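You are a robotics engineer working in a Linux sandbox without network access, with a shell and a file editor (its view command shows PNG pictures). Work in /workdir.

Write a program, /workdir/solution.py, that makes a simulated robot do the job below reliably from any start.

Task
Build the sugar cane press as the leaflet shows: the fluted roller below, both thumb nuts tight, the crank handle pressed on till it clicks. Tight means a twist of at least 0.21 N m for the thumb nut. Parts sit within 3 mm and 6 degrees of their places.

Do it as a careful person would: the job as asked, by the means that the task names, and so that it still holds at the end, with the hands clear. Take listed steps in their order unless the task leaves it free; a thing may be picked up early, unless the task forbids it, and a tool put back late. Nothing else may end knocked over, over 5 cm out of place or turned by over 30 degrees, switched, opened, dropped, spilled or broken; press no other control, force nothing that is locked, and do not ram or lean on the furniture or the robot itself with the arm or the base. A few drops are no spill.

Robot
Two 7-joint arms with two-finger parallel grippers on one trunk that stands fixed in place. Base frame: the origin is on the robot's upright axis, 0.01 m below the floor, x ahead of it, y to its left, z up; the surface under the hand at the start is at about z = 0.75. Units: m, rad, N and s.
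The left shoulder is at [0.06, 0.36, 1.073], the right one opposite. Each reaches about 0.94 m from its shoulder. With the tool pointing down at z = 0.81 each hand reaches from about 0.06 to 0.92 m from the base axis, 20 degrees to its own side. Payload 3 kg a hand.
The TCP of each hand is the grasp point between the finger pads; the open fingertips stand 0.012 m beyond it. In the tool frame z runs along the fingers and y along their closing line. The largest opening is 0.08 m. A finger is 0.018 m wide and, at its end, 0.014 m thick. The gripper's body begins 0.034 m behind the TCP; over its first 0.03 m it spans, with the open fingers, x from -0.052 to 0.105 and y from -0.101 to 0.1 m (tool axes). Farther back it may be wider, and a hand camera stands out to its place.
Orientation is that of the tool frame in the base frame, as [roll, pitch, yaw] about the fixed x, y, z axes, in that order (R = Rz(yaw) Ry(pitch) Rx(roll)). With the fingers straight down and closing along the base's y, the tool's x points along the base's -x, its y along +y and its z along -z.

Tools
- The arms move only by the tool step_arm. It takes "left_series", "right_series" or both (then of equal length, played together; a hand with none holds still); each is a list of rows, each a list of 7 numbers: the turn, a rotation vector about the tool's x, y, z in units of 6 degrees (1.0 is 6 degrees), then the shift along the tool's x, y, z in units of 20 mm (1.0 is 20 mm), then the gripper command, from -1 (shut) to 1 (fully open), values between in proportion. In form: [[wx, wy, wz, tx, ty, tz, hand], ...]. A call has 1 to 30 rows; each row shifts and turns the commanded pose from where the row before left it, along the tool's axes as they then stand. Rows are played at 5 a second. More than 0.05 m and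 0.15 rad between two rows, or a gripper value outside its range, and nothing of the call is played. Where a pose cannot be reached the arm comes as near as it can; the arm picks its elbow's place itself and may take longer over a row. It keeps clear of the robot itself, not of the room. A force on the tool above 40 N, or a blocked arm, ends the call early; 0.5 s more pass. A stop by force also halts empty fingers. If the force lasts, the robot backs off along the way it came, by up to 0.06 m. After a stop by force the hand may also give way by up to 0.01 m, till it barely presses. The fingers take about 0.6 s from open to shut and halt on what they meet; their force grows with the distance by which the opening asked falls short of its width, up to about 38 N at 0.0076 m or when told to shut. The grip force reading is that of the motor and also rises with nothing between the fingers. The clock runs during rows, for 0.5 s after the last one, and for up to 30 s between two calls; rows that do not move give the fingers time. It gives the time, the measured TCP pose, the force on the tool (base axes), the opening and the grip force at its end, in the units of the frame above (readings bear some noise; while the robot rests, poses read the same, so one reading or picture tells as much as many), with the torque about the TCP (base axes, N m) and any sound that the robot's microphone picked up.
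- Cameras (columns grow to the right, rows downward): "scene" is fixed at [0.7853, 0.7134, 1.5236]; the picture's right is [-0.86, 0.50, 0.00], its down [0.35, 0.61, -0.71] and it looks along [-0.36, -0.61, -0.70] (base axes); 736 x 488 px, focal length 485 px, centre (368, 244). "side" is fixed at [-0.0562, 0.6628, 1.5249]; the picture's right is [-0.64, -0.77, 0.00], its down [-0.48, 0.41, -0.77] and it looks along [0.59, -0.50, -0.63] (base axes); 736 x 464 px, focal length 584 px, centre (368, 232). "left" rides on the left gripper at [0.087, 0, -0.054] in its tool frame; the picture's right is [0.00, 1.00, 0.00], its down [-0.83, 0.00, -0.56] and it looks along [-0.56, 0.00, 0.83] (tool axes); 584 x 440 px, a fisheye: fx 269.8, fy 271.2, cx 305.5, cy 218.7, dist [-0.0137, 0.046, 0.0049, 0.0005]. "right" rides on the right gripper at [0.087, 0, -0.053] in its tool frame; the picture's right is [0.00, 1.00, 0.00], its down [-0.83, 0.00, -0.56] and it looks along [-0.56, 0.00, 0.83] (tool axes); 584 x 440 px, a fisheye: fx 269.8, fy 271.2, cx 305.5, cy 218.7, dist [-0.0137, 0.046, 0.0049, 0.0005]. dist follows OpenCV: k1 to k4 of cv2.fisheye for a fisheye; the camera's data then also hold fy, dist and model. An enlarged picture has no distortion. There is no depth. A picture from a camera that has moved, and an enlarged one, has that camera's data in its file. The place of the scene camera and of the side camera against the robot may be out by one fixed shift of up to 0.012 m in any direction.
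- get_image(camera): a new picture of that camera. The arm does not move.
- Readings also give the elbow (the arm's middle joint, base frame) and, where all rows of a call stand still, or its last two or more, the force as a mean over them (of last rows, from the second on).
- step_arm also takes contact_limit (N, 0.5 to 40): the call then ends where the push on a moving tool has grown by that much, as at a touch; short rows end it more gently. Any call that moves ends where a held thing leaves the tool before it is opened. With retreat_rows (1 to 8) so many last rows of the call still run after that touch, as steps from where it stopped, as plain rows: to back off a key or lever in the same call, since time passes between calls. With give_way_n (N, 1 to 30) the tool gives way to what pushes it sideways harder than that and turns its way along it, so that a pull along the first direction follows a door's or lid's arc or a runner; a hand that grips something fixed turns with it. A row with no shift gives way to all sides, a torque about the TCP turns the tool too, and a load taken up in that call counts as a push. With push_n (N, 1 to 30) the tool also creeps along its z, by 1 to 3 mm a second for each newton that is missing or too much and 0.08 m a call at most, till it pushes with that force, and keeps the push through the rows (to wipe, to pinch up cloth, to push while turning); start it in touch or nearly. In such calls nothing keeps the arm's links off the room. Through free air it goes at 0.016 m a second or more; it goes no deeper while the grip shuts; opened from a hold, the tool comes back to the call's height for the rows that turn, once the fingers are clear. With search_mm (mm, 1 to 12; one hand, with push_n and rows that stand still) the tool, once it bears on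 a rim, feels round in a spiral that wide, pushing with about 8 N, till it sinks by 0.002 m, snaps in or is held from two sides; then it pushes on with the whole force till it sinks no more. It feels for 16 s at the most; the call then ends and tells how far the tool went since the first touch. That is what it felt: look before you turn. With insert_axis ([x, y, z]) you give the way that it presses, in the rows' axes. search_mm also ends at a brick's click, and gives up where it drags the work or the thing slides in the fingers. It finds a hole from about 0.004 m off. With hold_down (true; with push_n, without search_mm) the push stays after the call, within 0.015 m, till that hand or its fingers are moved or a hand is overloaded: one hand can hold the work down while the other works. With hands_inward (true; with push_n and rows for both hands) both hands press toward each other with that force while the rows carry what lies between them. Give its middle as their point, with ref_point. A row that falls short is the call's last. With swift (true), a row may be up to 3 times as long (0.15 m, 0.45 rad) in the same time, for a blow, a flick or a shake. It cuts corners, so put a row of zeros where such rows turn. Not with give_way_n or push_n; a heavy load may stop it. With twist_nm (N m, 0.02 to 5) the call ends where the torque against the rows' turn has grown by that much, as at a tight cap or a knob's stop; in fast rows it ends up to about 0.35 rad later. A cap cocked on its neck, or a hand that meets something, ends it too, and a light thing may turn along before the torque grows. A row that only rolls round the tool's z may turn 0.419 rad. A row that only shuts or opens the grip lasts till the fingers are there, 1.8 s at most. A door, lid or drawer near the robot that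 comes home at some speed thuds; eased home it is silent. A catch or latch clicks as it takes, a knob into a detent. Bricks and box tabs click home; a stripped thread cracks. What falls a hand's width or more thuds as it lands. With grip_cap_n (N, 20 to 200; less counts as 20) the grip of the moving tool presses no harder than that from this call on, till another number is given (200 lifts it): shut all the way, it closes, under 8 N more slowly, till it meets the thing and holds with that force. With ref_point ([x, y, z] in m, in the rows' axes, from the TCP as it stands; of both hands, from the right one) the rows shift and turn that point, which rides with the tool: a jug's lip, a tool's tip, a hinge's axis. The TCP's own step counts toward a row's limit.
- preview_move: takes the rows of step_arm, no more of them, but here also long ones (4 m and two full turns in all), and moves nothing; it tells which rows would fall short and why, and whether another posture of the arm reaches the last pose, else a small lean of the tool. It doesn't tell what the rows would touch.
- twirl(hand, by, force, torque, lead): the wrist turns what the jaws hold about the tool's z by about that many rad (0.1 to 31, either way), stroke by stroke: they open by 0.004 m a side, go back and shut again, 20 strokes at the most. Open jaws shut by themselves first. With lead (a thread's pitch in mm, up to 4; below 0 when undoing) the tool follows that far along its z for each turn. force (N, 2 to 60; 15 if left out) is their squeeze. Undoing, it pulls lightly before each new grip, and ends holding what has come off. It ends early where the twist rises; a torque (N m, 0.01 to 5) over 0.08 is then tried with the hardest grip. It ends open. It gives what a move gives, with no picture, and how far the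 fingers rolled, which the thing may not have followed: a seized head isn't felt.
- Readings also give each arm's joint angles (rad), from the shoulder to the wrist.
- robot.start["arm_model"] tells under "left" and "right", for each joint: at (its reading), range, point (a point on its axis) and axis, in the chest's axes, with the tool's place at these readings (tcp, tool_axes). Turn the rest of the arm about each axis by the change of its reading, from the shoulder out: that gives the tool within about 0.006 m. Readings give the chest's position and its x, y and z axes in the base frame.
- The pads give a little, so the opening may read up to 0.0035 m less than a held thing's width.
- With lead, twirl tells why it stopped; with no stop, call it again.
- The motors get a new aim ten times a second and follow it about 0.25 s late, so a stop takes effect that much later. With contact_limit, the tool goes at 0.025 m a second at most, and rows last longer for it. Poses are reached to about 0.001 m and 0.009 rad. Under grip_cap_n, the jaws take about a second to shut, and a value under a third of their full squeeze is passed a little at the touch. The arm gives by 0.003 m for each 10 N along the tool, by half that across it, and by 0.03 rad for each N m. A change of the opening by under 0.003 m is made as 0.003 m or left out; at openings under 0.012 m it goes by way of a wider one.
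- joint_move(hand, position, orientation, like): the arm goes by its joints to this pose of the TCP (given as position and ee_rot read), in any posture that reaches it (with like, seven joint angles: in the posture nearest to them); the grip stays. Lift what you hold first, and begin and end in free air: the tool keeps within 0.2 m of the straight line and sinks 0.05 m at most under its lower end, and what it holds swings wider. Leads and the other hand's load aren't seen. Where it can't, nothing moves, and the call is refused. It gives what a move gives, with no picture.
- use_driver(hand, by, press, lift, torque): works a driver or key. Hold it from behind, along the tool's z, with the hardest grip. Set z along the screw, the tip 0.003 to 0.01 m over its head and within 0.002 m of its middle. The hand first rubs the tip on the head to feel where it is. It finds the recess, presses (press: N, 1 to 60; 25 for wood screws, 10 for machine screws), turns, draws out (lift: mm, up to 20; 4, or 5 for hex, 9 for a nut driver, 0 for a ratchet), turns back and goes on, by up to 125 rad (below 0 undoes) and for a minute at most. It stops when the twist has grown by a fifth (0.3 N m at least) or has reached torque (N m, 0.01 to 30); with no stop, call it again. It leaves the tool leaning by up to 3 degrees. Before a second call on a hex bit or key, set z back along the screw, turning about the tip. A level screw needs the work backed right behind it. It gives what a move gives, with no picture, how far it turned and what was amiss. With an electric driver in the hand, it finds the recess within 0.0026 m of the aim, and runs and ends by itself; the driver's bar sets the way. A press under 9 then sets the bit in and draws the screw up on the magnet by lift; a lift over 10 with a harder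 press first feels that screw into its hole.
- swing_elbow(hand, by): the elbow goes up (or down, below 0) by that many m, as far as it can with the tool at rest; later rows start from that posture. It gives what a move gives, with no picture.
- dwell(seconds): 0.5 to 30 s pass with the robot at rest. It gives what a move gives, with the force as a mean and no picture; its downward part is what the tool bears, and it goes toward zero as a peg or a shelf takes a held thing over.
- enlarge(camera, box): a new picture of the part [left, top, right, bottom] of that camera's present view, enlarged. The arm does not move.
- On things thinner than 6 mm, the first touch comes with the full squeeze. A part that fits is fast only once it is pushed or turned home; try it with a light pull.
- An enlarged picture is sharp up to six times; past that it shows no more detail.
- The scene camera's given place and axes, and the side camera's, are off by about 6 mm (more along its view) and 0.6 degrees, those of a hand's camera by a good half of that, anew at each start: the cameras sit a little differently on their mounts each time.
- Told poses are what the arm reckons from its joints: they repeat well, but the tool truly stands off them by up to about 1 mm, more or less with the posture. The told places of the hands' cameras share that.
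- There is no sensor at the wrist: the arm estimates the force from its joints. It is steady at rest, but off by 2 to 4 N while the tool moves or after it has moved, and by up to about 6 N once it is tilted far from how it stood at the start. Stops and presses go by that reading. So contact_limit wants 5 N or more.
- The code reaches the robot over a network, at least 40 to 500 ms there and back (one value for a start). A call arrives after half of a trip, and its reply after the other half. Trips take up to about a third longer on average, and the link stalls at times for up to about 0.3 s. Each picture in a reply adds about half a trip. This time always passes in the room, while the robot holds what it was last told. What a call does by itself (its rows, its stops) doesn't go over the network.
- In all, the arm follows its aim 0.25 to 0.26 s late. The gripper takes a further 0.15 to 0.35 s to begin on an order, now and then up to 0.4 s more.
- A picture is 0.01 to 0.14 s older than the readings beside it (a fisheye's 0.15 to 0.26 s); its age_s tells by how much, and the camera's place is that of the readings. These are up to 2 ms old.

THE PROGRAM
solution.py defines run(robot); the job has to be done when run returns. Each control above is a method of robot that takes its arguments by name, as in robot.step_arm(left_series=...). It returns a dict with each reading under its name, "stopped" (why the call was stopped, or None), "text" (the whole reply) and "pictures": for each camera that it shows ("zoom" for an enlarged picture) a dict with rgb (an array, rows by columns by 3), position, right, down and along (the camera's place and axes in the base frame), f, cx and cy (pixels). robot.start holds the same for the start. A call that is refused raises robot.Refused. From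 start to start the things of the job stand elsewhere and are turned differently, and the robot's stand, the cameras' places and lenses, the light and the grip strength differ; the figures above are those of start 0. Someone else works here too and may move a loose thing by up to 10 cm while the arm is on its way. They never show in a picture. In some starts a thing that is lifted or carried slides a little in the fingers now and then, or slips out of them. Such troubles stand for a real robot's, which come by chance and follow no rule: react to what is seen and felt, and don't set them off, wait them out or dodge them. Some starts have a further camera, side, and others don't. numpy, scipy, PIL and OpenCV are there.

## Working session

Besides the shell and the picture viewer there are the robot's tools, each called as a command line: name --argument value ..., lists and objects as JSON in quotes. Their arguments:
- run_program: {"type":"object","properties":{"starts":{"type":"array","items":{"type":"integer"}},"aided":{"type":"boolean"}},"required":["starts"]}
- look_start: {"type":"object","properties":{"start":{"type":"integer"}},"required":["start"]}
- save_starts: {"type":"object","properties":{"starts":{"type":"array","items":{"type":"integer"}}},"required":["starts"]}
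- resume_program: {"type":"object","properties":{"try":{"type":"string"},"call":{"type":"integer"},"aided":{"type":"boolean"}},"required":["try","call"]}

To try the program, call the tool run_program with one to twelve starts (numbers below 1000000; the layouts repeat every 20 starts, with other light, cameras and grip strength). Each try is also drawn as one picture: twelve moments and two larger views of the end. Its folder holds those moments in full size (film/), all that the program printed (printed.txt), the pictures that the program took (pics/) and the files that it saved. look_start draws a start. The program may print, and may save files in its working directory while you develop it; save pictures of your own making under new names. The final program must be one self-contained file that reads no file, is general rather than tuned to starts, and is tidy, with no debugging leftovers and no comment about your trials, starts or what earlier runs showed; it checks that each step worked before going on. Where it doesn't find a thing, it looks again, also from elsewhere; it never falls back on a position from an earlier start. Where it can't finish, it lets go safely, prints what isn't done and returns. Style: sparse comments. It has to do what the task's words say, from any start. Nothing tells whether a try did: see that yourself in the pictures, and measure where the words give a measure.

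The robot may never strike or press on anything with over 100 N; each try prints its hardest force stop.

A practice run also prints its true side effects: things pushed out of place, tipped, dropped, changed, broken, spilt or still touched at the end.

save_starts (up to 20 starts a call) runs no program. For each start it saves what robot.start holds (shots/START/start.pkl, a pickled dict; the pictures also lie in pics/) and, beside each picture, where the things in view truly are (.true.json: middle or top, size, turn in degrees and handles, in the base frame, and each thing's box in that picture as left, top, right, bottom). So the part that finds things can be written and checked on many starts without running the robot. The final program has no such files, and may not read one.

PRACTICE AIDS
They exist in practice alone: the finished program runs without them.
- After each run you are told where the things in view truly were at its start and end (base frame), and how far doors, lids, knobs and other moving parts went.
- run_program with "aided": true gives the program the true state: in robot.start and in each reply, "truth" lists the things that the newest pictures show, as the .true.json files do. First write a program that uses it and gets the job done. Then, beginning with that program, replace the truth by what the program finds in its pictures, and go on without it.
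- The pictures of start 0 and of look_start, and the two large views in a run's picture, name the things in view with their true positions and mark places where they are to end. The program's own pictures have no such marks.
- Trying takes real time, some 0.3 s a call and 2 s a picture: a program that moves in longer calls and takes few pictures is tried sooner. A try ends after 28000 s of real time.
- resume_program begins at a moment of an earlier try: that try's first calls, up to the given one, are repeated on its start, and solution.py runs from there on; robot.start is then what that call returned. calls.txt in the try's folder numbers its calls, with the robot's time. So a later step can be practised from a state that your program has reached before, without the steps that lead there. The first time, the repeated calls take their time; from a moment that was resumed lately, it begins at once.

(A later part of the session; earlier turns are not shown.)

```bash
cd /workdir && cat src/a_geom.py src/b_parts.py
```

```text
"""Builds the sugar cane press in the leaflet's order, guided by edge models of its parts."""
import contextlib
import dataclasses
import functools
import heapq
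import itertools

import cv2
import numpy as np
from scipy.ndimage import maximum_filter1d
from scipy.optimize import least_squares
from scipy.spatial.transform import Rotation

MM = 0.001
DEG = np.pi / 180


# ---------------------------------------------------------------- poses

def spin(vector):
    return Rotation.from_rotvec(vector).as_matrix()


def spin_of(matrix):
    return Rotation.from_matrix(matrix).as_rotvec()


def pose(position=(0, 0, 0), turn=np.eye(3)):
    T = np.eye(4)
    T[:3, :3], T[:3, 3] = turn, position
    return T


def shift(x=0.0, y=0.0, z=0.0):
    return pose((x, y, z))


def rx(angle):
    return pose(turn=spin((angle, 0, 0)))


def ry(angle):
    return pose(turn=spin((0, angle, 0)))


def rz(angle):
    return pose(turn=spin((0, 0, angle)))


def inv(T):
    return pose(-T[:3, :3].T @ T[:3, 3], T[:3, :3].T)


def carry(T, points):
    return np.asarray(points) @ T[:3, :3].T + T[:3, 3]


def nudged(T, step):
    """T shifted by step[:3] and turned by step[3:] about its own origin, both in the outer axes."""
    return pose(T[:3, 3] + step[:3], spin(step[3:]) @ T[:3, :3])


def offset(A, B):
    """The nudge that takes A to B."""
    return np.r_[B[:3, 3] - A[:3, 3], spin_of(B[:3, :3] @ A[:3, :3].T)]


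def apart(A, B):
    step = offset(A, B)
    return np.linalg.norm(step[:3]), np.linalg.norm(step[3:])


def heading(T):
    return np.arctan2(T[1, 0], T[0, 0])


def levelled(T):
    return pose(T[:3, 3]) @ rz(heading(T))


def unit(v):
    return v / np.maximum(np.linalg.norm(v, axis=-1, keepdims=True), 1e-12)


def dot(a, b):
    return np.einsum("...i,...i->...", a, b)


UP = np.array([0, 0, 1.0])
DOWN = ry(np.pi)


# ---------------------------------------------------------------- solid models

class Prism:
    """Outlines (mm; holes run clockwise) drawn out along one axis."""

    def __init__(self, loops, lo, hi, axis=2, bevel=0.0):
        self.loops = [np.asarray(loop, float) * MM for loop in loops]
        self.lo, self.hi = sorted((lo * MM, hi * MM))
        self.bevel = bevel * MM
        self.order = [(axis + 1) % 3, (axis + 2) % 3, axis]
        self.corner = np.vstack(self.loops)
        self.side = np.vstack([np.roll(loop, -1, 0) - loop for loop in self.loops])
        self.least, self.most = self.corner.min(0), self.corner.max(0)

    def edges(self, spacing):
        """Rows of point, tangent, the two faces' normals, smoothness and bevel."""
        rows, up, back = [], np.array([0, 0, 1.0]), np.argsort(self.order)

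        def add(a, b, at, n1, n2, smooth):
            for t in at:
                vectors = (a + t * (b - a), unit(b - a), n1, n2)
                rows.append(np.r_[np.concatenate([v[back] for v in vectors]), smooth, self.bevel * (not smooth)])

        def spread(length):
            n = max(1, round(length / spacing))
            return (np.arange(n) + 0.5) / n

        for loop in self.loops:
            sides = np.roll(loop, -1, 0) - loop
            normals = unit(np.c_[sides[:, 1], -sides[:, 0], 0 * sides[:, 0]])
            for i, (a, side, normal) in enumerate(zip(loop, sides, normals)):
                length = np.linalg.norm(side)
                smooth = normal @ normals[i - 1] > 0.9
                if not smooth or i % max(1, round(spacing / length)) == 0:
                    for z, cap in ((self.lo, -up), (self.hi, up)):
                        add(np.r_[a, z], np.r_[a + side, z], spread(length), normal, cap, False)
                if sides[i - 1] @ normal[:2] > 0:
                    add(np.r_[a, self.lo], np.r_[a, self.hi], spread(self.hi - self.lo), normal, normals[i - 1], smooth)
        return np.array(rows)

    def crossings(self, start, way):
        gap = self.corner - start[:, None]
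        det = way[:, None, 0] * self.side[:, 1] - way[:, None, 1] * self.side[:, 0] + 1e-20
        t = (gap[..., 0] * self.side[:, 1] - gap[..., 1] * self.side[:, 0]) / det
        s = (gap[..., 0] * way[:, None, 1] - gap[..., 1] * way[:, None, 0]) / det
        return ((t > 0) & (t < 1) & (s >= 0) & (s < 1)).sum(1)

    def encloses(self, flat):
        return self.crossings(flat, np.tile([1.0, 0.37], (len(flat), 1))) % 2 == 1

    def blocks(self, a, b):
        """Whether each segment from a to b passes through the solid."""
        way = (b - a)[:, self.order]
        a = a[:, self.order]
        ends = (np.array([[self.lo], [self.hi]]) - a[:, 2]) / (way[:, 2] + 1e-15)
        t0, t1 = np.maximum(ends.min(0), 0), np.minimum(ends.max(0), 1)
        p, q = a[:, :2] + t0[:, None] * way[:, :2], a[:, :2] + t1[:, None] * way[:, :2]
        hit = (t0 < t1) & (np.maximum(p, q) > self.least).all(1) & (np.minimum(p, q) < self.most).all(1)
        if hit.any():
            hit[hit] = (self.crossings(p[hit], (q - p)[hit]) > 0) | self.encloses(p[hit])
        return hit

    def distance(self, points, reach):
        """The least distance of the points from the solid (below 0 inside), or reach if that is less."""
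        p = points[:, self.order]
        along = np.maximum(self.lo - p[:, 2], p[:, 2] - self.hi)
        near = (along < reach) & (np.maximum(self.least - p[:, :2], p[:, :2] - self.most).max(1) < reach)
        if not near.any():
            return reach
        flat, along = p[near, :2], along[near]
        gap = flat[:, None] - self.corner
        t = np.clip(dot(gap, self.side) / dot(self.side, self.side), 0, 1)
        across = np.linalg.norm(gap - t[..., None] * self.side, axis=2).min(1) * (1 - 2 * self.encloses(flat))
        outside = np.hypot(np.maximum(along, 0), np.maximum(across, 0))
        return min(reach, (outside + np.minimum(np.maximum(along, across), 0)).min())


def arc(u, v, radius, start=0.0, end=352.5, step=7.5):
    angles = np.linspace(start, end, round(abs(end - start) / step) + 1) * DEG
    return list(zip(u + radius * np.cos(angles), v + radius * np.sin(angles)))


def rect(u0, u1, v0, v1):
    (u0, u1), (v0, v1) = sorted((u0, u1)), sorted((v0, v1))
    return [(u0, v0), (u1, v0), (u1, v1), (u0, v1)]


def rounded(u, v, radius):
    corners = ((1, 1), (-1, 1), (-1, -1), (1, -1))
    return [p for k, (a, b) in enumerate(corners)
            for p in arc(a * (u - radius), b * (v - radius), radius, 90 * k, 90 * k + 90, 15)]


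def box(x0, x1, y0, y1, z0, z1, bevel=0.0):
    return Prism([rect(x0, x1, y0, y1)], z0, z1, bevel=bevel)


def disc(x, y, radius, z0, z1, bevel=0.0):
    return Prism([arc(x, y, radius)], z0, z1, bevel=bevel)


def shaft(radius, y0, y1, x=0.0, bevel=0.0):
    return Prism([arc(0, x, radius)], y0, y1, axis=1, bevel=bevel)


class Model:
    """A union of prisms, with points along its edges; the true edges may stray from these by rough (mm)."""

    def __init__(self, solids, spacing=2.03, rough=0.3):
        self.solids, self.shells, self.rough = solids, [], rough * MM
        rows = []
        for solid in solids:
            edges = solid.edges(spacing * MM)
            point, n1, n2 = edges[:, :3], edges[:, 6:9], edges[:, 9:12]
            self.shells.append(point)
            buried = np.zeros(len(edges), bool)
            for probe in (point + (n1 - 0.5 * n2) * 0.2 * MM, point + (n2 - 0.5 * n1) * 0.2 * MM):
                for other in solids:
                    if other is not solid:
                        buried |= other.blocks(probe, probe + 1e-7)
            rows.append(edges[~buried])
        rows = np.vstack(rows)
        self.point, self.tangent, self.n1, self.n2 = (rows[:, k:k + 3] for k in (0, 3, 6, 9))
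        self.smooth, self.bevel = rows[:, 12] > 0, rows[:, 13:]
        self.middle = (self.point.min(0) + self.point.max(0)) / 2
        self.heart = (self.shells[0].min(0) + self.shells[0].max(0)) / 2
        self.radius = np.linalg.norm(self.point - self.middle, axis=1).max()

    def standing(self, turn):
        return shift(z=-carry(turn, self.point)[:, 2].min()) @ turn

    def hides(self, points, eye):
        hidden = np.zeros(len(points), bool)
        for solid in self.solids:
            hidden[~hidden] = solid.blocks(points[~hidden], eye[None])
        return hidden

    def outline(self, eye):
        """Index, place and is-a-silhouette of the edge points that can be seen from eye."""
        sight = unit(eye - self.point)
        f1, f2 = dot(self.n1, sight), dot(self.n2, sight)
        rim = (f1 > 0) != (f2 > 0)
        index = np.flatnonzero(rim | (~self.smooth & (np.minimum(f1, f2) > 0.06)))
        both = self.n1[index] + self.n2[index]
        free = ~self.hides(self.point[index] + both * 0.05 * MM, eye)
        index, both = index[free], both[free]
        out = unit(np.cross(self.tangent[index], sight[index]))
        out = np.where(rim[index, None], out * np.sign(dot(out, both))[:, None], unit(both))
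        return index, self.point[index] + self.bevel[index] * (out - both), rim[index]

    def distance(self, points, reach):
        points = points[np.linalg.norm(points - self.middle, axis=1) < self.radius + max(reach, 0)]
        for solid in self.solids if len(points) else ():
            reach = solid.distance(points, reach)
        return reach


# ---------------------------------------------------------------- the kit (mm)
# Press axes: x from the feed plate to the back, y from the crank along the rollers, z up from the table.

SIGNS = list(itertools.product((1, -1), repeat=2))


def frame_solids():
    solids = [box(-79.9, 79.9, -94.9, 94.9, 0, 8, 3)]
    for a, b in SIGNS:
        solids += [disc(67 * a, 82 * b, 4.5, 8, 9.5), box(13.15 * a, 26.9 * a, 60.03 * b, 69.97 * b, 8, 157.3, 1.1),
                   box(-46 + 3.25 * a, -46 + 7.3 * a, 45.1 * b, 58.95 * b, 8, 99.8)]
    saddle = [(8, -19), (79.9, -19)] + arc(79.9, 0, 7.35, 270, 90, 15) + [(79.9, 19), (8, 19)]
    for a in (1, -1):
        solids += [disc(20 * a, 65 * a, 3, 157.3, 180, 1), box(66.7 * a, 71.3 * a, -30, 30, 8, 13.5, 0.5),
                   Prism([saddle], 54 * a, 76 * a, axis=1),
                   box(-49.25, -42.75, 54 * a, 58.95 * a, 8, 96.1), box(-49.25, -42.75, 45.1 * a, 54 * a, 8, 56)]
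    return solids


def block_solids(height, saddle):
    top = arc(0, height, 7.37, 360, 180, 15) if saddle else []
    core = [(-12.55, 0)] + arc(0, 0, 7.37, 180, 0, 15) + [(12.55, 0), (12.55, height)] + top + [(-12.55, height)]
    cheeks = [box(12.55 * a, 19 * a, 5.7 * b, 11 * b, 0, height, 0.87) for a, b in SIGNS]
    return [Prism([[(z, x) for x, z in core[::-1]]], -11, 11, axis=1)] + cheeks


def roller_solids(radius, reach):
    return [shaft(radius, -39.4, 39.4, bevel=0.5), shaft(11, -52, 52, bevel=1), shaft(6.9, -reach, 76, bevel=0.5)]


FRAME = Model(frame_solids())
LONG_END = Model([shaft(6.9, -96, -76), shaft(4.8, -111, -96, bevel=1)], 1.03)
ROLLER_REST = Model([box(-43, 43, -37, 37, -31.2, -18.2)])
PLATE_REST = Model([box(-25, 25, -45, 45, -6, 0, 0.5)] + [box(3 * a, 12 * a, -45, 45, 0, 18, 1) for a in (1, -1)])
LEAFLET = Model([Prism([[(0, -96), (265, 53), (0, 96)]], -210, 210, axis=1)], 6.1)
SURROUNDINGS = Model([box(420, 520, -720, 900, 0, 900), box(-700, 420, -720, -620, 0, 900),
                      box(-250, 420, 630, 900, 0, 120)], 20)
BENCH_TOP = np.array([(-0.25, -0.62), (0.42, 0.63)])

HALF_TURN = [np.eye(4), rz(np.pi)]
TILTS = (0, 7, -7, 14, -14, 22, -22, 30, -30, 38, -38)
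STEEP = (0, 12, -12, 24, -24, 36, -36, 48, -48)
ALL_ROUND = (*range(0, 360, 18), 45, 135, 225, 315)


def flipped(symmetries, height):
    return symmetries + [S @ shift(z=height * MM) @ rx(np.pi) for S in symmetries]


class Hold:
    """The tool's pose G in a part's axes, the part's width there, and the openings to take it and to let it go."""

    def __init__(self, G, width, cost, spare=0.016):
        self.G, self.width, self.cost = G, width, cost
        self.wide, self.loose = min(max(width + spare, 0.024), 0.08), min(max(width + 0.007, 0.013), 0.08)

    def fits(self, width):
        return max(self.width - 4.5 * MM, 0.8 * MM) < width < self.width + 2 * MM


def holds(points, across, width, tilts=TILTS, cost=0.0):
    """Holds at the points (the best first) with the fingers closing along x or y, tilted about that line."""
    return [Hold(pose(np.multiply(point, MM)) @ rz(yaw * DEG) @ ry(tilt * DEG) @ DOWN, width * MM, cost + 0.1 * ((k + 1) // 2) ** 2)
            for k, point in enumerate(points) for yaw in {"x": (90, 270), "y": (0, 180)}[across] for tilt in tilts]


def holds_round(middle, size, across, cost=0.0):
    """Holds on a block with the fingers closing along one axis (0 to 2), at its faces and at its edges."""
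    line, u, v = np.roll(np.eye(3), -across, 0)
    found = []
    for out in (u, -u, v, -v, u + v, u - v, v - u, -u - v):
        at_face = out @ out == 1
        for inset, tilt, side in itertools.product(
                (8, 0) if at_face else (3,), (0, 18, -18, 36, -36) if at_face else (0, 9, -9, 27, -27, 45, -45), (1, -1)):
            z = spin(tilt * DEG * line) @ unit(-out)
            G = pose((middle + out * (np.divide(size, 2) - inset)) * MM, np.c_[side * np.cross(line, z), side * line, z])
            found.append(Hold(G, size[across] * MM, cost + 0.03 * (8 - inset)))
    return found


class Kind:
    """A sort of part.

    seats: its places in the press. faces: (turn, yaw period) of the ways it can lie, the usual one first.
    fitting, moving: the holds for putting it into its seat, and for setting it down elsewhere or on another face.
    stages: heights over the seat at which it is lined up. play: how nearly it has to be lined up.
    short: how far from its seat it may be let go, to slide or be turned home.
    rest: what it usually lies on, and raised: by how much that lifts it.
    """

    def __init__(self, name, model, symmetries, seats, faces, fitting, moving, stages, play=0.35, short=0, rest=None, raised=0):
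        self.name, self.model, self.symmetries, self.rest = name, model, symmetries, rest
        self.seats = [pose(np.array(seat) * MM) for seat in seats]
        self.faces = [(model.standing(turn), period * DEG) for turn, period in faces]
        self.fitting, self.moving, twins = fitting, [], np.zeros((1, 4, 4))
        for hold in moving:
            if np.abs(twins - hold.G).max((1, 2)).min() > 1e-4:
                self.moving.append(hold)
                twins = np.vstack([twins, np.array(symmetries) @ hold.G])
        self.stages, self.play, self.short, self.raised = np.array(stages) * MM, play * MM, short * MM, raised * MM


UPRIGHT, ON_SIDE, ON_END, UPTURNED = np.eye(4), rx(np.pi / 2), ry(np.pi / 2), rx(np.pi)
ROLLED = [ry(angle * DEG) for angle in range(0, 360, 15)]

PAN = Kind(
    "juice pan",
    Model([Prism([rounded(64.8, 40.6, 8), rounded(63.8, 39.6, 7)[::-1]], 3, 27.7),
           Prism([rounded(64.8, 40.6, 8)], 0, 3, bevel=3)]),
    HALF_TURN, seats=[(0, 0, 8)], faces=[(UPRIGHT, 180)],
    fitting=[hold for x in (63.6, -63.6) for hold in holds([(x, y, 22) for y in (0, 12, -12)], "x", 3)],
    moving=holds([(x, 39.4, 22) for x in (0, 22, -22, 44, -44)], "y", 3) + holds([(63.6, y, 22) for y in (0, 20, -20)], "x", 3),
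    stages=(105, 14), play=0.6)
FLUTED = Kind(
    "fluted roller", Model(roller_solids(23.7, 96) + [shaft(4.8, -111, -96, bevel=1)], 1.53),
    ROLLED, seats=[(0, 0, 79.6)], faces=[(UPRIGHT, 360)],
    fitting=holds([(0, y, 2) for y in (-2, -8, 6)], "x", 47.4),
    moving=holds([(0, y, 2) for y in (-2, -16, 14, -30, 30)], "x", 47.4, STEEP),
    stages=(95, 18), play=0.7, rest=ROLLER_REST, raised=7.5)
SMOOTH = Kind(
    "smooth roller", Model(roller_solids(24, 76), 1.53),
    [S @ roll for S in HALF_TURN for roll in ROLLED], seats=[(0, 0, 132.6)], faces=[(UPRIGHT, 180)],
    fitting=holds([(0, y, 2) for y in (0, -7, 7)], "x", 48),
    moving=holds([(0, y, 2) for y in (0, 15, 30)], "x", 48, STEEP),
    stages=(42, 18), play=0.7, rest=ROLLER_REST, raised=7.2)
TALL = Kind(
    "tall block", Model(block_solids(53, True), 1.03),
    flipped(HALF_TURN, 53), seats=[(0, 65, 80), (0, -65, 80)], faces=[(UPRIGHT, 180), (ON_SIDE, 180), (ON_END, 180)],
    fitting=holds([(0, 0, 48)], "y", 22),
    moving=[hold for k in range(3) for hold in holds_round((0, 0, 26.5), (38, 22, 53), k, 0.5 * (k == 2))],
    stages=(106, 82), short=26)
SHORT = Kind(
    "short block", Model(block_solids(23.6, False), 1.03),
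    HALF_TURN, seats=[(0, 65, 133), (0, -65, 133)], faces=[(UPRIGHT, 180), (ON_SIDE, 360), (ON_END, 360), (UPTURNED, 180)],
    fitting=holds([(0, 0, 26)], "y", 22),
    moving=[hold for k in range(3) for hold in holds_round((0, 0, 11.8), (38, 22, 23.6), k, 0.5 * (k == 2))],
    stages=(53, 29), short=16)
BRIDGE = Kind(
    "top bridge",
    Model([Prism([rect(-28, 28, -80, 80), arc(20, 65, 3.85)[::-1], arc(-20, -65, 3.85)[::-1]], 0, 8),
           box(-7, 7, -29.8, 29.8, 8, 26, 2.5)], 1.53),
    HALF_TURN, seats=[(0, 0, 157.3)], faces=[(UPRIGHT, 180), (UPTURNED, 180)],
    fitting=holds([(0, 0, 25)], "x", 14),
    moving=holds([(0, 0, 25), (0, 18, 25)], "x", 14, STEEP) + holds([(0, 0, 25)], "y", 59.6)
    + holds([(0, 45, 14)], "x", 56, STEEP, 0.5) + holds([(0, y, 1) for y in (0, 20, 45)], "x", 56, np.add(TILTS, 180)),
    stages=(38, 27))
NUT = Kind(
    "thumb nut", Model([disc(0, 0, 13.9, 6.5, 20.2, 2), disc(0, 0, 8.9, 0, 6.5)], 1.03, rough=0.65),
    [rz(angle * DEG) for angle in range(0, 360, 15)], seats=[(20, 65, 165.3), (-20, -65, 165.3)],
    faces=[(UPRIGHT, 1), (UPTURNED, 1), (ON_SIDE, 360)],
    fitting=holds([(0, 0, 16)], "x", 27.8, TILTS[:7])[:7],
    moving=holds_round((0, 0, 13.35), (27.8, 16, 19.7), 0) + holds_round((0, 0, 10.1), (24, 24, 20.2), 2, 0.2)[:2],
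    stages=(30, 19), short=7)
PLATE = Kind(
    "feed plate",
    Model([Prism([rect(-52, 52, 0, 100), arc(20, 50.2, 14)[::-1], arc(-20, 50.2, 14)[::-1]], -2.5, 2.5, axis=0)], 1.03),
    flipped(HALF_TURN, 100), seats=[(-46, 0, 56)], faces=[(UPRIGHT, 180), (ON_END, 180)],
    fitting=holds([(0, 0, 100)], "x", 5),
    moving=[Hold(shift(10.9 * MM, 0, 0.05) @ ON_END @ rz(np.pi) @ DOWN, 11.5 * MM, 0, 0.014)],
    stages=(62, 49), short=28, rest=PLATE_REST, raised=6)
CRANK = Kind(
    "crank handle",
    Model([shaft(12, -26, 0, bevel=1), box(0, 58, -26, -20, -8, 8, 0.8), shaft(12, -70, -26, x=50, bevel=4)], 1.03),
    [np.eye(4)], seats=[(0, -95, 79.6)], faces=[(UPRIGHT, 360), (UPTURNED, 360)],
    fitting=holds([(50, -50, 3)], "x", 24) + holds([(50, -50, -3)], "x", 24, np.add(TILTS, 180)),
    moving=holds([(50, -48, 5), (0, -9, 5)], "x", 24) + holds([(50, -48, -5), (0, -9, -5)], "x", 24, np.add(TILTS, 180))
    + holds([(50, -45, 5), (50, -45, -5)], "y", 50, ALL_ROUND), stages=(31, 20))
ORDER = [PAN, FLUTED, TALL, SMOOTH, SHORT, BRIDGE, NUT, PLATE, CRANK]
SURE = 0.55


class Thing:
    """A model in its place; for a part also how clearly it was seen there, and whether it lies in its usual way."""

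    def __init__(self, model, T, kind=None, score=1.0, usual=False):
        self.model, self.T, self.kind, self.score, self.usual = model, T, kind, score, usual

    @property
    def middle(self):
        return carry(self.T, self.model.middle)

    @property
    def bottom(self):
        return self.points()[:, 2].min()

    def points(self, every=1):
        return carry(self.T, self.model.point[::every])

    def distance(self, points, reach):
        return self.model.distance(carry(inv(self.T), points), reach)

    def cuts(self, other, slack=1.5 * MM):
        inside = np.vstack([self.middle + (self.points(3) - self.middle) * share for share in (0.2, 0.6, 1)])
        return other.distance(inside, 0) < -slack

    def overlaps(self, other):
        return self.cuts(other) or other.cuts(self) or np.linalg.norm(self.middle - other.middle) < 0.02


# ---------------------------------------------------------------- the gripper (mm, tool axes)

def finger_solids(width, grown=0.0):
    g, y = grown, width / MM / 2
    loop = [(y, 12 + g), (y, -6.5 - g), (y + 9 - g, -7.5 - g), (y + 11 - g, -34), (y + 25.5 + g, -34),
            (y + 25.5 + g, -22), (y + 14.5 + g, -6), (y + 14.5 + g, 12 + g)]
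    return [Prism([outline], -9.3 - g, 9.3 + g, axis=0) for outline in (loop, [(-u, v) for u, v in loop[::-1]])]


def lattice(x0, x1, y0, y1, z0, z1, step):
    """Points over the faces of a box."""
    axes = [np.linspace(a, b, int(np.ceil((b - a) / step)) + 1) for a, b in ((x0, x1), (y0, y1), (z0, z1))]
    points = np.stack(np.meshgrid(*axes), -1).reshape(-1, 3)
    return points[((points == points.min(0)) | (points == points.max(0))).any(1)] * MM


HAND_BODY = np.vstack([
    lattice(-20, 20, -101, 101, -46, -34, 5), lattice(-24, 24, -101, 101, -70, -58, 12),
    lattice(-30, 30, -101, 101, -125, -85, 14), lattice(-52, -28, -22, 22, -79, -45, 6),
    carry(shift(0.088, 0, -0.0655) @ ry(-34.4 * DEG), lattice(-12.5, 12.5, -11.5, 11.5, -12.5, 12.5, 5)),
    carry(shift(0.052, 0, -0.080) @ ry(-24 * DEG), lattice(-28, 28, -5, 5, -5, 5, 5)),
    [(x * MM, y * MM, -z * MM) for z in range(105, 260, 12) for x, y in arc(0, 0, 45, end=345, step=15)],
    carry(rz(45 * DEG), lattice(40, 90, -28, 28, -140, -105, 12))])

# Middles of spheres that cover the wrist and forearm: toward the elbow, and along the wrist's axis.
FOREARM = np.array([(0, -8), (0, 22), (0, 52), (0, 82), (45, 82), (90, 76), (135, 66), (180, 45), (220, 10), (270, 0)]) * MM
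FOREARM_RADIUS = 0.052


def finger_points(width):
    pad = np.vstack([lattice(-9, 9, 0, 14.5, -6.5, 12, 4), lattice(-10, 10, 14, 20, -15, -14, 4),
                     lattice(-10.5, 10.5, 12, 25.5, -34, -22, 5)]) + [0, width / 2, 0]
    return np.vstack([pad, pad * [1, -1, 1]])


def hand_screen(T, width):
    """The parts of the hand that hide things from its camera."""
    return Thing(Model(finger_solids(width, 1.5) + [box(-20, 20, -101, 101, -90, -34.5)], 50), T)
```

```bash
cd /workdir && cat src/c_vision.py
```

```text
# ---------------------------------------------------------------- seeing

def edge_field(lab, blur):
    """Per pixel, the direction of the colour edge as (cos, sin) of twice its angle, scaled by its clarity."""
    gx, gy = cv2.Scharr(lab, -1, 1, 0) / 32, cv2.Scharr(lab, -1, 0, 1) / 32
    xx, yy, xy = (cv2.GaussianBlur(dot(a, b), (0, 0), blur) for a, b in ((gx, gx), (gy, gy), (gx, gy)))
    return np.dstack([xx - yy, 2 * xy]) / (xx + yy + 1.6 ** 2)[..., None]


def sample(image, pixels, how=cv2.INTER_LINEAR):
    pixels = pixels.astype(np.float32)
    return cv2.remap(image, pixels[..., 0], pixels[..., 1], how)


def grid(**axes):
    """All nudges over the given (half range, step) of x, y, z, rx, ry, rz."""
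    spans = [axes.get(name, (0, 1)) for name in ("x", "y", "z", "rx", "ry", "rz")]
    values = [np.arange(-round(half / step), round(half / step) + 1) * step for half, step in spans]
    return np.stack(np.meshgrid(*values), -1).reshape(-1, 6).astype(float)


def plane(xs, ys, z):
    return np.stack(np.meshgrid(xs, ys, z), -1)[:, :, 0]


def in_axes(turn):
    return np.kron(np.eye(2), turn)


class View:
    """An undistorted picture; mount is the camera's offset from its told place, shared by all its views."""

    def __init__(self, picture, mount, hand):
        u, _, v = np.linalg.svd(np.c_[picture["right"], picture["down"], picture["along"]])
        self.told, self.mount, self.hand = pose(picture["position"], u @ v), mount, hand
        self.f, self.centre = picture["f"], np.array([picture["cx"], picture["cy"]]) - 0.5
        lab = cv2.cvtColor(np.asarray(picture["rgb"], np.float32) / 255, cv2.COLOR_RGB2Lab)
        self.lab = cv2.GaussianBlur(lab, (0, 0), 0.7)
        self.size = np.array(lab.shape[1::-1])
        self.fields = {}
        self.picture, self.call = picture, DEV["calls"]  #dev

    @property
    def T(self):
        return self.told @ pose(self.mount[:3], spin(self.mount[3:]))

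    def project(self, points):
        local = carry(inv(self.T), points)
        return local[..., :2] / np.maximum(local[..., 2:], 1e-3) * self.f + self.centre

    def shows(self, points):
        pixels = self.project(points)
        return ((pixels > 3) & (pixels < self.size - 4)).all(-1)

    def sees(self, points, screens):
        """Which points are in the picture and hidden neither by the screens nor by the hand."""
        seen = self.shows(points)
        for screen in [*screens, self.hand]:
            to_screen = inv(screen.T)
            seen[seen] = ~screen.model.hides(carry(to_screen, points[seen]), carry(to_screen, self.T[:3, 3]))
        return seen

    def unexplained(self, things):
        """A mask without the edges of the things."""
        mask = np.ones(self.lab.shape[:2], np.float32)
        for thing in things:
            for u, v in Outline(thing.model, thing.T, self, most=9000).placed(thing.T)[1].round().astype(int):
                mask[v - 1:v + 2, u - 1:u + 2] = 0
        return mask

    def pixel_size(self, point):
        return max(carry(inv(self.T), point)[2], 0.03) / self.f

    def along_sight(self, point, steps):
        """The nudges with their rise turned into the line of sight."""
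        sight = point - self.T[:3, 3]
        return steps + steps[:, 2:3] * np.r_[sight[:2] / sight[2], 0, 0, 0, 0]

    def field(self, level):
        if level not in self.fields:
            lab = self.lab
            for _ in range(level):
                lab = cv2.pyrDown(lab)
            self.fields[level] = edge_field(lab / np.float32(1.25 ** level), 0.7)
        return self.fields[level]

    def nearest_edges(self, pixels, normals, reach):
        """Signed distance along each normal to the likeliest edge, and that edge's clarity."""
        steps = np.arange(-np.ceil(reach) - 1, np.ceil(reach) + 1.01, 0.5)
        line = pixels[:, None] + steps[:, None] * normals[:, None]
        beside = (normals[:, ::-1] * [1.5, -1.5])[:, None]
        colours = sum(sample(self.lab, line + k * beside, cv2.INTER_CUBIC) for k in (-1, 0, 1)) / 3
        slope, steps = np.linalg.norm(colours[:, 2:] - colours[:, :-2], axis=2), steps[2:-2]
        before, here, after = slope[:, :-2], slope[:, 1:-1], slope[:, 2:]
        merit = ((here > before) & (here >= after)) * here ** 0.7 * np.exp(-0.5 * (steps / (0.6 * reach)) ** 2)
        best = np.arange(len(pixels)), merit.argmax(1)
        a, b, c = before[best], here[best], after[best]
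        distance = steps[best[1]] + 0.5 * np.clip(0.5 * (a - c) / (a - 2 * b + c - 1e-9), -1, 1)
        return distance, np.clip((b - 0.8) / 2.2, 0, 1) * (merit[best] > 0)


class Outline:
    """The edge points of a model that one view can show."""

    def __init__(self, model, T, view, screens=(), most=700):
        self.view, eye = view, view.T[:3, 3]
        index, points, rim = model.outline(carry(inv(T), eye))
        keep = view.sees(carry(T, points), screens)
        sight = unit(carry(inv(T), eye) - points)
        length = np.linalg.norm(np.cross(model.tangent[index], sight), axis=1)
        keep = np.flatnonzero(keep & (length > 0.15))
        keep = keep[::len(keep) // most + 1]
        self.points, self.tangents = points[keep], model.tangent[index[keep]]
        self.weights = np.where(rim[keep], 1, 0.4) * length[keep]
        self.pixel = view.pixel_size(carry(T, self.points.mean(0) if len(keep) else model.middle))

    def level(self, size):
        """How often the picture has to be halved for pixels of this size."""
        return int(np.clip(np.round(np.log2(size / self.pixel)), 0, 4))

    def placed(self, T):
        points = carry(T, self.points)
        pixels = self.view.project(points)
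        along = unit(self.view.project(carry(T, self.points + 1e-4 * self.tangents)) - pixels)
        return points, pixels, along[:, ::-1] * [-1, 1]


def outlines(model, T, views, screens=(), most=700):
    found = [Outline(model, T, view, screens, most) for view in views]
    return [outline for outline in found if len(outline.points) >= 15]


def sweep(model, T, views, steps, grain, screens=(), pivot=None):
    """The best of many trial nudges of T about the pivot; grain is how far apart they lie."""
    pivot = carry(T, model.middle) if pivot is None else pivot
    turns, total = spin(steps[:, 3:]), np.zeros(len(steps))
    for outline in outlines(model, T, views, screens, 250):
        points, _, n = outline.placed(T)
        level = outline.level(grain / 2)
        pixels = outline.view.project((points - pivot) @ turns.transpose(0, 2, 1) + pivot + steps[:, None, :3])
        wanted = np.c_[n[:, 0] ** 2 - n[:, 1] ** 2, 2 * n[:, 0] * n[:, 1]]
        total += dot(sample(outline.view.field(level), pixels / 2 ** level), wanted) @ outline.weights
    best = np.argmax(total - 1e-6 * np.abs(steps).sum(1))
    return pose(pivot + steps[best, :3], turns[best]) @ pose(-pivot) @ T


def fit(model, T, views, spread, reach, screens=(), axes=np.eye(3), expected=None):
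    """Pulls the model onto the edges within reach. Gives its pose, the share of edges met and their information."""
    expected = T if expected is None else expected
    prior = in_axes(axes) @ np.diag(1 / np.square(spread)) @ in_axes(axes).T
    for k, scale in enumerate((1, 0.8, 0.6, 0.45, 0.3, 0.2, 0, 0)):
        if k in (0, 3):
            seen = outlines(model, T, views, screens)
        information, pull, met, count = np.zeros((6, 6)), np.zeros(6), 0.0, 1e-9
        for outline in seen:
            view = outline.view
            window = max(2.5, max(reach * scale, 2 * model.rough) / outline.pixel)
            points, pixels, normals = outline.placed(T)
            miss, clarity = view.nearest_edges(pixels, normals, window)
            slope = np.stack([dot(view.project(points + 1e-6 * e) - pixels, normals) for e in np.eye(3)], 1) / 1e-6
            rows = np.c_[slope, np.cross(points - T[:3, 3], slope)]
            weight = outline.weights * clarity / (1 + (2.5 * miss / window) ** 2) ** 2 / (0.5 * window) ** 2
            information += rows.T @ (rows * weight[:, None])
            pull += rows.T @ (weight * miss)
            if scale == 0:
                level = outline.level(model.rough)
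                field = sample(view.field(level), (pixels + miss[:, None] * normals)[None] / 2 ** level)[0]
                wanted = np.c_[normals[:, 0] ** 2 - normals[:, 1] ** 2, 2 * normals[:, 0] * normals[:, 1]]
                met += outline.weights @ (clarity * (np.abs(miss) < 0.6 * window) * (dot(unit(field), wanted) > 0.75))
                count += outline.weights.sum()
        T = nudged(T, np.linalg.solve(information + prior, pull + prior @ offset(T, expected)))
    return T, met / count, information


ON_TABLE = np.array([0.02, 0.02, 0.0004, 0.002, 0.002, 0.3])
STANDING = np.array([0.005, 0.005, 0.002, 0.0005, 0.0005, 0.1])
GRIPPED = np.array([0.001, 0.001, 0.001, 0.005, 0.01, 0.01])
ANCHORED = np.array([0.002, 0.002, 0.001, 0.001, 0.001, 0.002])
RESTING = np.array([0.002, 0.002, 0.00005, 0.002, 0.002, 0.02])
GUIDED = np.array([0.0002, 0.0002, 0.003, 0.005, 0.005, 0.005])
HINGED = np.array([0.001, 0.002, 0.001, 0.002, 0.1, 0.002])
LOOSE = np.array([0.01, 0.01, 0.01, 0.02, 0.02, 0.1])


class Chart:
    """Edges of several views, drawn on level planes over the table, for finding shapes anywhere on it."""
    CELL, BINS = 1.5 * MM, 12

    def __init__(self, views, table, screens=(), known=()):
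        self.table, self.sheets, self.layers = table, [], {}
        fine = self.CELL / 2
        for view in views:
            eye = view.T[:3, 3]
            rays = np.c_[(np.array(SIGNS).clip(0) * view.size - view.centre) / view.f, np.ones(4)] @ view.T[:3, :3].T
            corners = eye[:2] + np.clip(rays[:, :2] / np.maximum(-rays[:, 2:], 0.05), -1.1, 1.1) * (eye[2] - table)
            origin = corners.min(0)
            xs, ys = (np.arange(a, b + 8 * fine, fine) for a, b in zip(origin, corners.max(0)))
            pixels = np.array([view.project(plane(xs, [y], table))[0] for y in ys], np.float32)
            field = cv2.pyrDown(edge_field(sample(view.lab, pixels), 1.0) * sample(view.unexplained(known), pixels)[..., None])
            points = plane(xs[2::4], ys[2::4], table)
            slant = np.linalg.norm((points - eye)[..., :2], axis=2) / (eye[2] - table)
            valid = cv2.erode(view.sees(points, screens).astype(np.uint8), None)
            weight = cv2.resize((valid / (0.15 + slant ** 2)).astype(np.float32), field.shape[1::-1])
            self.sheets.append((np.dstack([field * weight[..., None], weight]), origin, eye))
        self.origin = np.min([origin for _, origin, _ in self.sheets], 0)
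        far = np.max([origin + np.array(sheet.shape[1::-1]) * self.CELL for sheet, origin, _ in self.sheets], 0)
        self.size = tuple(int(n) for n in (far - self.origin) / self.CELL)

    def layer(self, level):
        """For each edge direction, how well it is met at level * 4 mm over the table."""
        if level not in self.layers:
            total = 0
            for sheet, origin, eye in self.sheets:
                scale = 1 - level * 4 * MM / (eye[2] - self.table)
                corner = (eye[:2] + (origin - eye[:2]) * scale - self.origin) / self.CELL
                total = total + cv2.warpAffine(sheet, np.c_[np.eye(2) * scale, corner], self.size)
            field = total[..., :2] / (total[..., 2:] + 1e-3)
            angles = np.arange(self.BINS, dtype=np.float32) * np.float32(2 * np.pi / self.BINS)
            self.layers[level] = [np.maximum(100 * (field[..., 0] * np.cos(a) + field[..., 1] * np.sin(a)), -40)
                                  .astype(np.int8) for a in angles]
        return self.layers[level]

    def candidates(self, model, face, period, count):
        """The likeliest places of a model that lies on the given face."""
        face = shift(*-carry(face, model.middle)[:2]) @ face
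        index, points, rim = model.outline(carry(inv(face), [0.002, 0.003, 5.0]))
        points, tangents = carry(face, points), model.tangent[index] @ face[:3, :3].T
        keep = np.flatnonzero(rim & (np.abs(tangents[:, 2]) < 0.9))
        angles = np.arctan2(tangents[keep, 1], tangents[keep, 0]) + np.pi / 2
        rarity = np.cumsum((np.cos(2 * (angles[:, None] - angles)) > 0.5).sum(1) ** -0.6)
        chosen = np.searchsorted(rarity, (np.arange(64) + 0.5) / 64 * rarity[-1])
        points, angles = points[keep[chosen]], angles[chosen]
        radius = np.hypot(*points[:, :2].T).max()
        pad, (width, height) = int(radius / self.CELL) + 2, self.size
        yaws = np.linspace(0, period, int(np.ceil(period / min(9 * DEG, 2.6 * self.CELL / radius))), endpoint=False)
        best, turn = np.full((height, width), -9999, np.int16), np.zeros((height, width), np.int16)
        layers = [self.layer(round(z / (4 * MM))) for z in points[:, 2]]
        for k, yaw in enumerate(yaws):
            total = np.zeros((height + 2 * pad, width + 2 * pad), np.int16)
            cells = pad - np.round(carry(rz(yaw), points)[:, :2] / self.CELL).astype(int)
            bins = np.round((angles + yaw) * self.BINS / np.pi).astype(int) % self.BINS
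            for (u, v), b, layer in zip(cells, bins, layers):
                total[v:v + height, u:u + width] += layer[b]
            total = total[pad:-pad, pad:-pad]
            np.copyto(turn, k, where=total > best)
            np.maximum(best, total, out=best)
        found = []
        for _ in range(count):
            v, u = np.unravel_index(best.argmax(), best.shape)
            T = shift(*(self.origin + np.array([u, v]) * self.CELL), self.table) @ rz(yaws[turn[v, u]]) @ face
            found.append(Thing(model, T, score=best[v, u] / 6400))
            cv2.circle(best, (int(u), int(v)), 10, -9999, -1)
        return found


def best_views(model, T, views, screens, share=0.55):
    points = carry(T, model.point[::len(model.point) // 40])
    shares = np.array([view.sees(points, screens).mean() for view in views])
    distances = [np.linalg.norm(view.T[:3, 3] - T[:3, 3]) for view in views]
    return [views[k] for k in np.argsort(distances - shares)[:3] if shares[k] > share]


def find_frame(views, table):
    """The press frame in any of the views, or None; the table's height need only be roughly known."""
    found = []
    for view in views:
        for guess in Chart([view], table).candidates(FRAME, UPRIGHT, np.pi, 3):
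            for S in HALF_TURN:
                steps = grid(x=(0.008, 0.002), y=(0.008, 0.002), z=(0.03, 0.01), rz=(3 * DEG, 1.5 * DEG))
                trial = sweep(FRAME, guess.T @ S, [view], view.along_sight(guess.T[:3, 3], steps), 0.003)
                trial, score, _ = fit(FRAME, trial, [view], LOOSE, 0.004)
                found.append(Thing(FRAME, trial, score=score * view.shows(carry(trial, FRAME.point[::9])).mean()))
    best = max(found, key=lambda thing: thing.score)
    return best if best.score > 0.4 else None


def calibrate(frame, views, mount):
    """Sets the camera's mount from views of the frame. Gives the frame's pose, or None if they don't agree."""
    sightings = []
    for view in views:
        steps = grid(x=(0.02, 0.002), y=(0.02, 0.002), z=(0.016, 0.008)) @ in_axes(view.T[:3, :3]).T
        T, score, information = fit(FRAME, sweep(FRAME, frame, [view], steps, 0.003), [view], LOOSE, 0.004)
        T, score, information = fit(FRAME, T, [view], LOOSE, 0.002)
        if score > 0.35:
            doubt = np.linalg.inv(information) * 4 + np.diag(np.square([3e-4] * 3 + [1e-3] * 3))
            sightings.append((view.told, inv(view.T) @ T, np.linalg.cholesky(np.linalg.inv(doubt)).T))
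    if len(sightings) < 3:
        return None

    def misfit(x):
        camera = pose(x[:3], spin(x[3:6]))
        errors = [weight @ offset(nudged(frame, x[6:]), told @ camera @ seen) for told, seen, weight in sightings]
        return np.concatenate(errors + [x[:3] / 0.005, x[3:6] / 0.008])

    solution = least_squares(misfit, np.zeros(12), loss="soft_l1", f_scale=2.0, x_scale=MM)
    if np.median(np.abs(solution.fun)) > 2:
        return None
    mount[:] = solution.x[:6]
    return nudged(frame, solution.x[6:])


def find_leaflet(views, frame):
    """The leaflet behind the frame, by how much whiter it is just inside its rim than just outside."""
    def rim(inset):
        foot = [(-96 + inset, y, max(1.8 * inset, 0)) for y in range(-200, 201, 20)]
        sides = [(-96 + 0.562 * z, a * (210 - inset), z) for z in range(10, 200, 12) for a in (1, -1)]
        return np.array(foot + sides) * MM

    T = frame @ shift(x=0.3)
    whiteness = [view.lab[..., 0] - np.hypot(view.lab[..., 1], view.lab[..., 2]) for view in views]
    for steps, inset in ((grid(x=(0.1, 0.005), y=(0.15, 0.15), rz=(25 * DEG, 2 * DEG)), 5),
                         (grid(y=(0.3, 0.004)), 5),
                         (grid(x=(0.008, MM), y=(0.006, 0.002), rz=(2 * DEG, 0.4 * DEG)), 2)):
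        trials = np.array([T @ nudged(np.eye(4), step) for step in steps])
        inner, outer = (rim(d) @ trials[:, :3, :3].transpose(0, 2, 1) + trials[:, None, :3, 3] for d in (inset, -inset))
        total = sum(((sample(white, view.project(inner)) - sample(white, view.project(outer))).clip(-15, 15)
                     * view.shows(inner) * view.shows(outer)).sum(1) for view, white in zip(views, whiteness))
        T = trials[total.argmax()]
    return Thing(LEAFLET, T)


def likeness(kind, T, views, screens, usual=False, spread=ON_TABLE):
    """A part fitted near T, scored also by what tells it from its look-alikes."""
    T, score, _ = fit(kind.model, T, views, spread, 0.003, screens)

    def seen(model, at, front):
        return fit(model, at, views, ON_TABLE / 20, 0.002, [*screens, Thing(front, T)])[1]

    if kind is FLUTED:
        score += 0.6 * (min(seen(LONG_END, T, SMOOTH.model), 0.4) - 0.3)
    elif kind is SMOOTH:
        score -= 0.6 * (min(max(seen(LONG_END, T @ S, SMOOTH.model) for S in HALF_TURN), 0.4) - 0.1)
    elif kind is PLATE and usual:
        score = min(score + 0.1, (score + 2 * seen(PLATE_REST, T, PLATE.model)) / 3)
    return Thing(kind.model, T, kind, score, usual)


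def on_bench_top(frame, point):
    place = carry(inv(frame), point)[:2]
    return (BENCH_TOP[0] < place).all() and (place < BENCH_TOP[1]).all()


def find_parts(views, frame, screens):
    """The parts that lie around the frame in their usual way, the clearest first."""
    chart, claims, found = Chart(views, frame[2, 3], screens), [], []
    steps = grid(x=(0.003, 0.0015), y=(0.003, 0.0015), rz=(6 * DEG, 2 * DEG))
    for kind in ORDER:
        model, (lying, period) = kind.model, kind.faces[0]
        for guess in chart.candidates(model, shift(z=kind.raised) @ lying, period, 7):
            near, heart = best_views(model, guess.T, views, screens), carry(guess.T, model.heart)
            for S in HALF_TURN[:1 + (period > 4)] if near and on_bench_top(frame, heart) else ():
                T = sweep(model, pose(heart) @ S @ pose(-heart) @ guess.T, near, steps, 0.002, screens)
                claims.append(likeness(kind, T, near, screens, usual=True))
    for claim in sorted(claims, key=lambda claim: (0.45 - claim.score) * claim.model.radius ** 0.5):
        if claim.score > 0.5 and not any(claim.overlaps(other) for other in found + screens):
            found.append(claim)
    return sorted(found, key=lambda part: -part.score)


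def home_in(kind, T, view, views, screens):
    """The best fit of a part that one view shows at about T, though nearer or leaning more or less."""
    model = kind.model
    steps = grid(x=(0.003, 0.0015), y=(0.003, 0.0015), z=(0.021, 0.003), rz=(4 * DEG, 4 * DEG)) + [0, 0, 0.009, 0, 0, 0]
    T = sweep(model, T, views, view.along_sight(carry(T, model.heart), steps), 0.003, screens)
    scatter = np.random.default_rng(0).normal(size=(6, 900, 6)) * np.linspace(0, 1, 900)[:, None] ** 0.3
    lean = min(0.008 / model.radius, 12 * DEG)
    for k, steps in enumerate(scatter * [0.002, 0.002, 0.005, lean, lean, 0.3 * lean]):
        T = sweep(model, T, views, steps * 0.8 ** k, 0.004 * 0.8 ** k, screens)
    ways = [likeness(kind, T @ S, views, screens, spread=LOOSE) for S in HALF_TURN[:1 + (kind is FLUTED)]]
    return max(ways, key=lambda part: part.score)


def find_tumbled(kind, views, frame, things, lifts):
    """Likely parts of this kind in any pose, with their lowest points about lifts above the table."""
    model, found = kind.model, []
    lean = np.arcsin(min(0.34, 0.02 / model.radius))
    turns = [UPRIGHT] + [about(k * lean) for about in (rx, ry) for k in (1, -1, 2, -2)]
    guesses = [[] for _ in kind.faces]
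    for view, lift in itertools.product(views, lifts):
        chart = Chart([view], frame[2, 3] + lift, [thing for thing in things if thing.model is LEAFLET], things)
        for (alike, (face, period)), turn in itertools.product(zip(guesses, kind.faces), turns):
            places = chart.candidates(model, model.standing(turn @ face), max(period, np.pi / 2), 2)
            alike += [(guess, view) for guess in places if on_bench_top(frame, guess.middle)]
    for alike in guesses:
        tried = []
        for guess, view in sorted(alike, key=lambda pair: -pair[0].score):
            if len(tried) < 24 / len(guesses) and sum(np.linalg.norm(guess.middle - place) < 0.04 for place in tried) < 4:
                tried.append(guess.middle)
                found.append(home_in(kind, guess.T, view, best_views(model, guess.T, views, things, 0.3), things))
    return [part for part in found
            if part.bottom > frame[2, 3] - 4 * MM and not any(part.cuts(thing, 3 * MM) for thing in things)]
```

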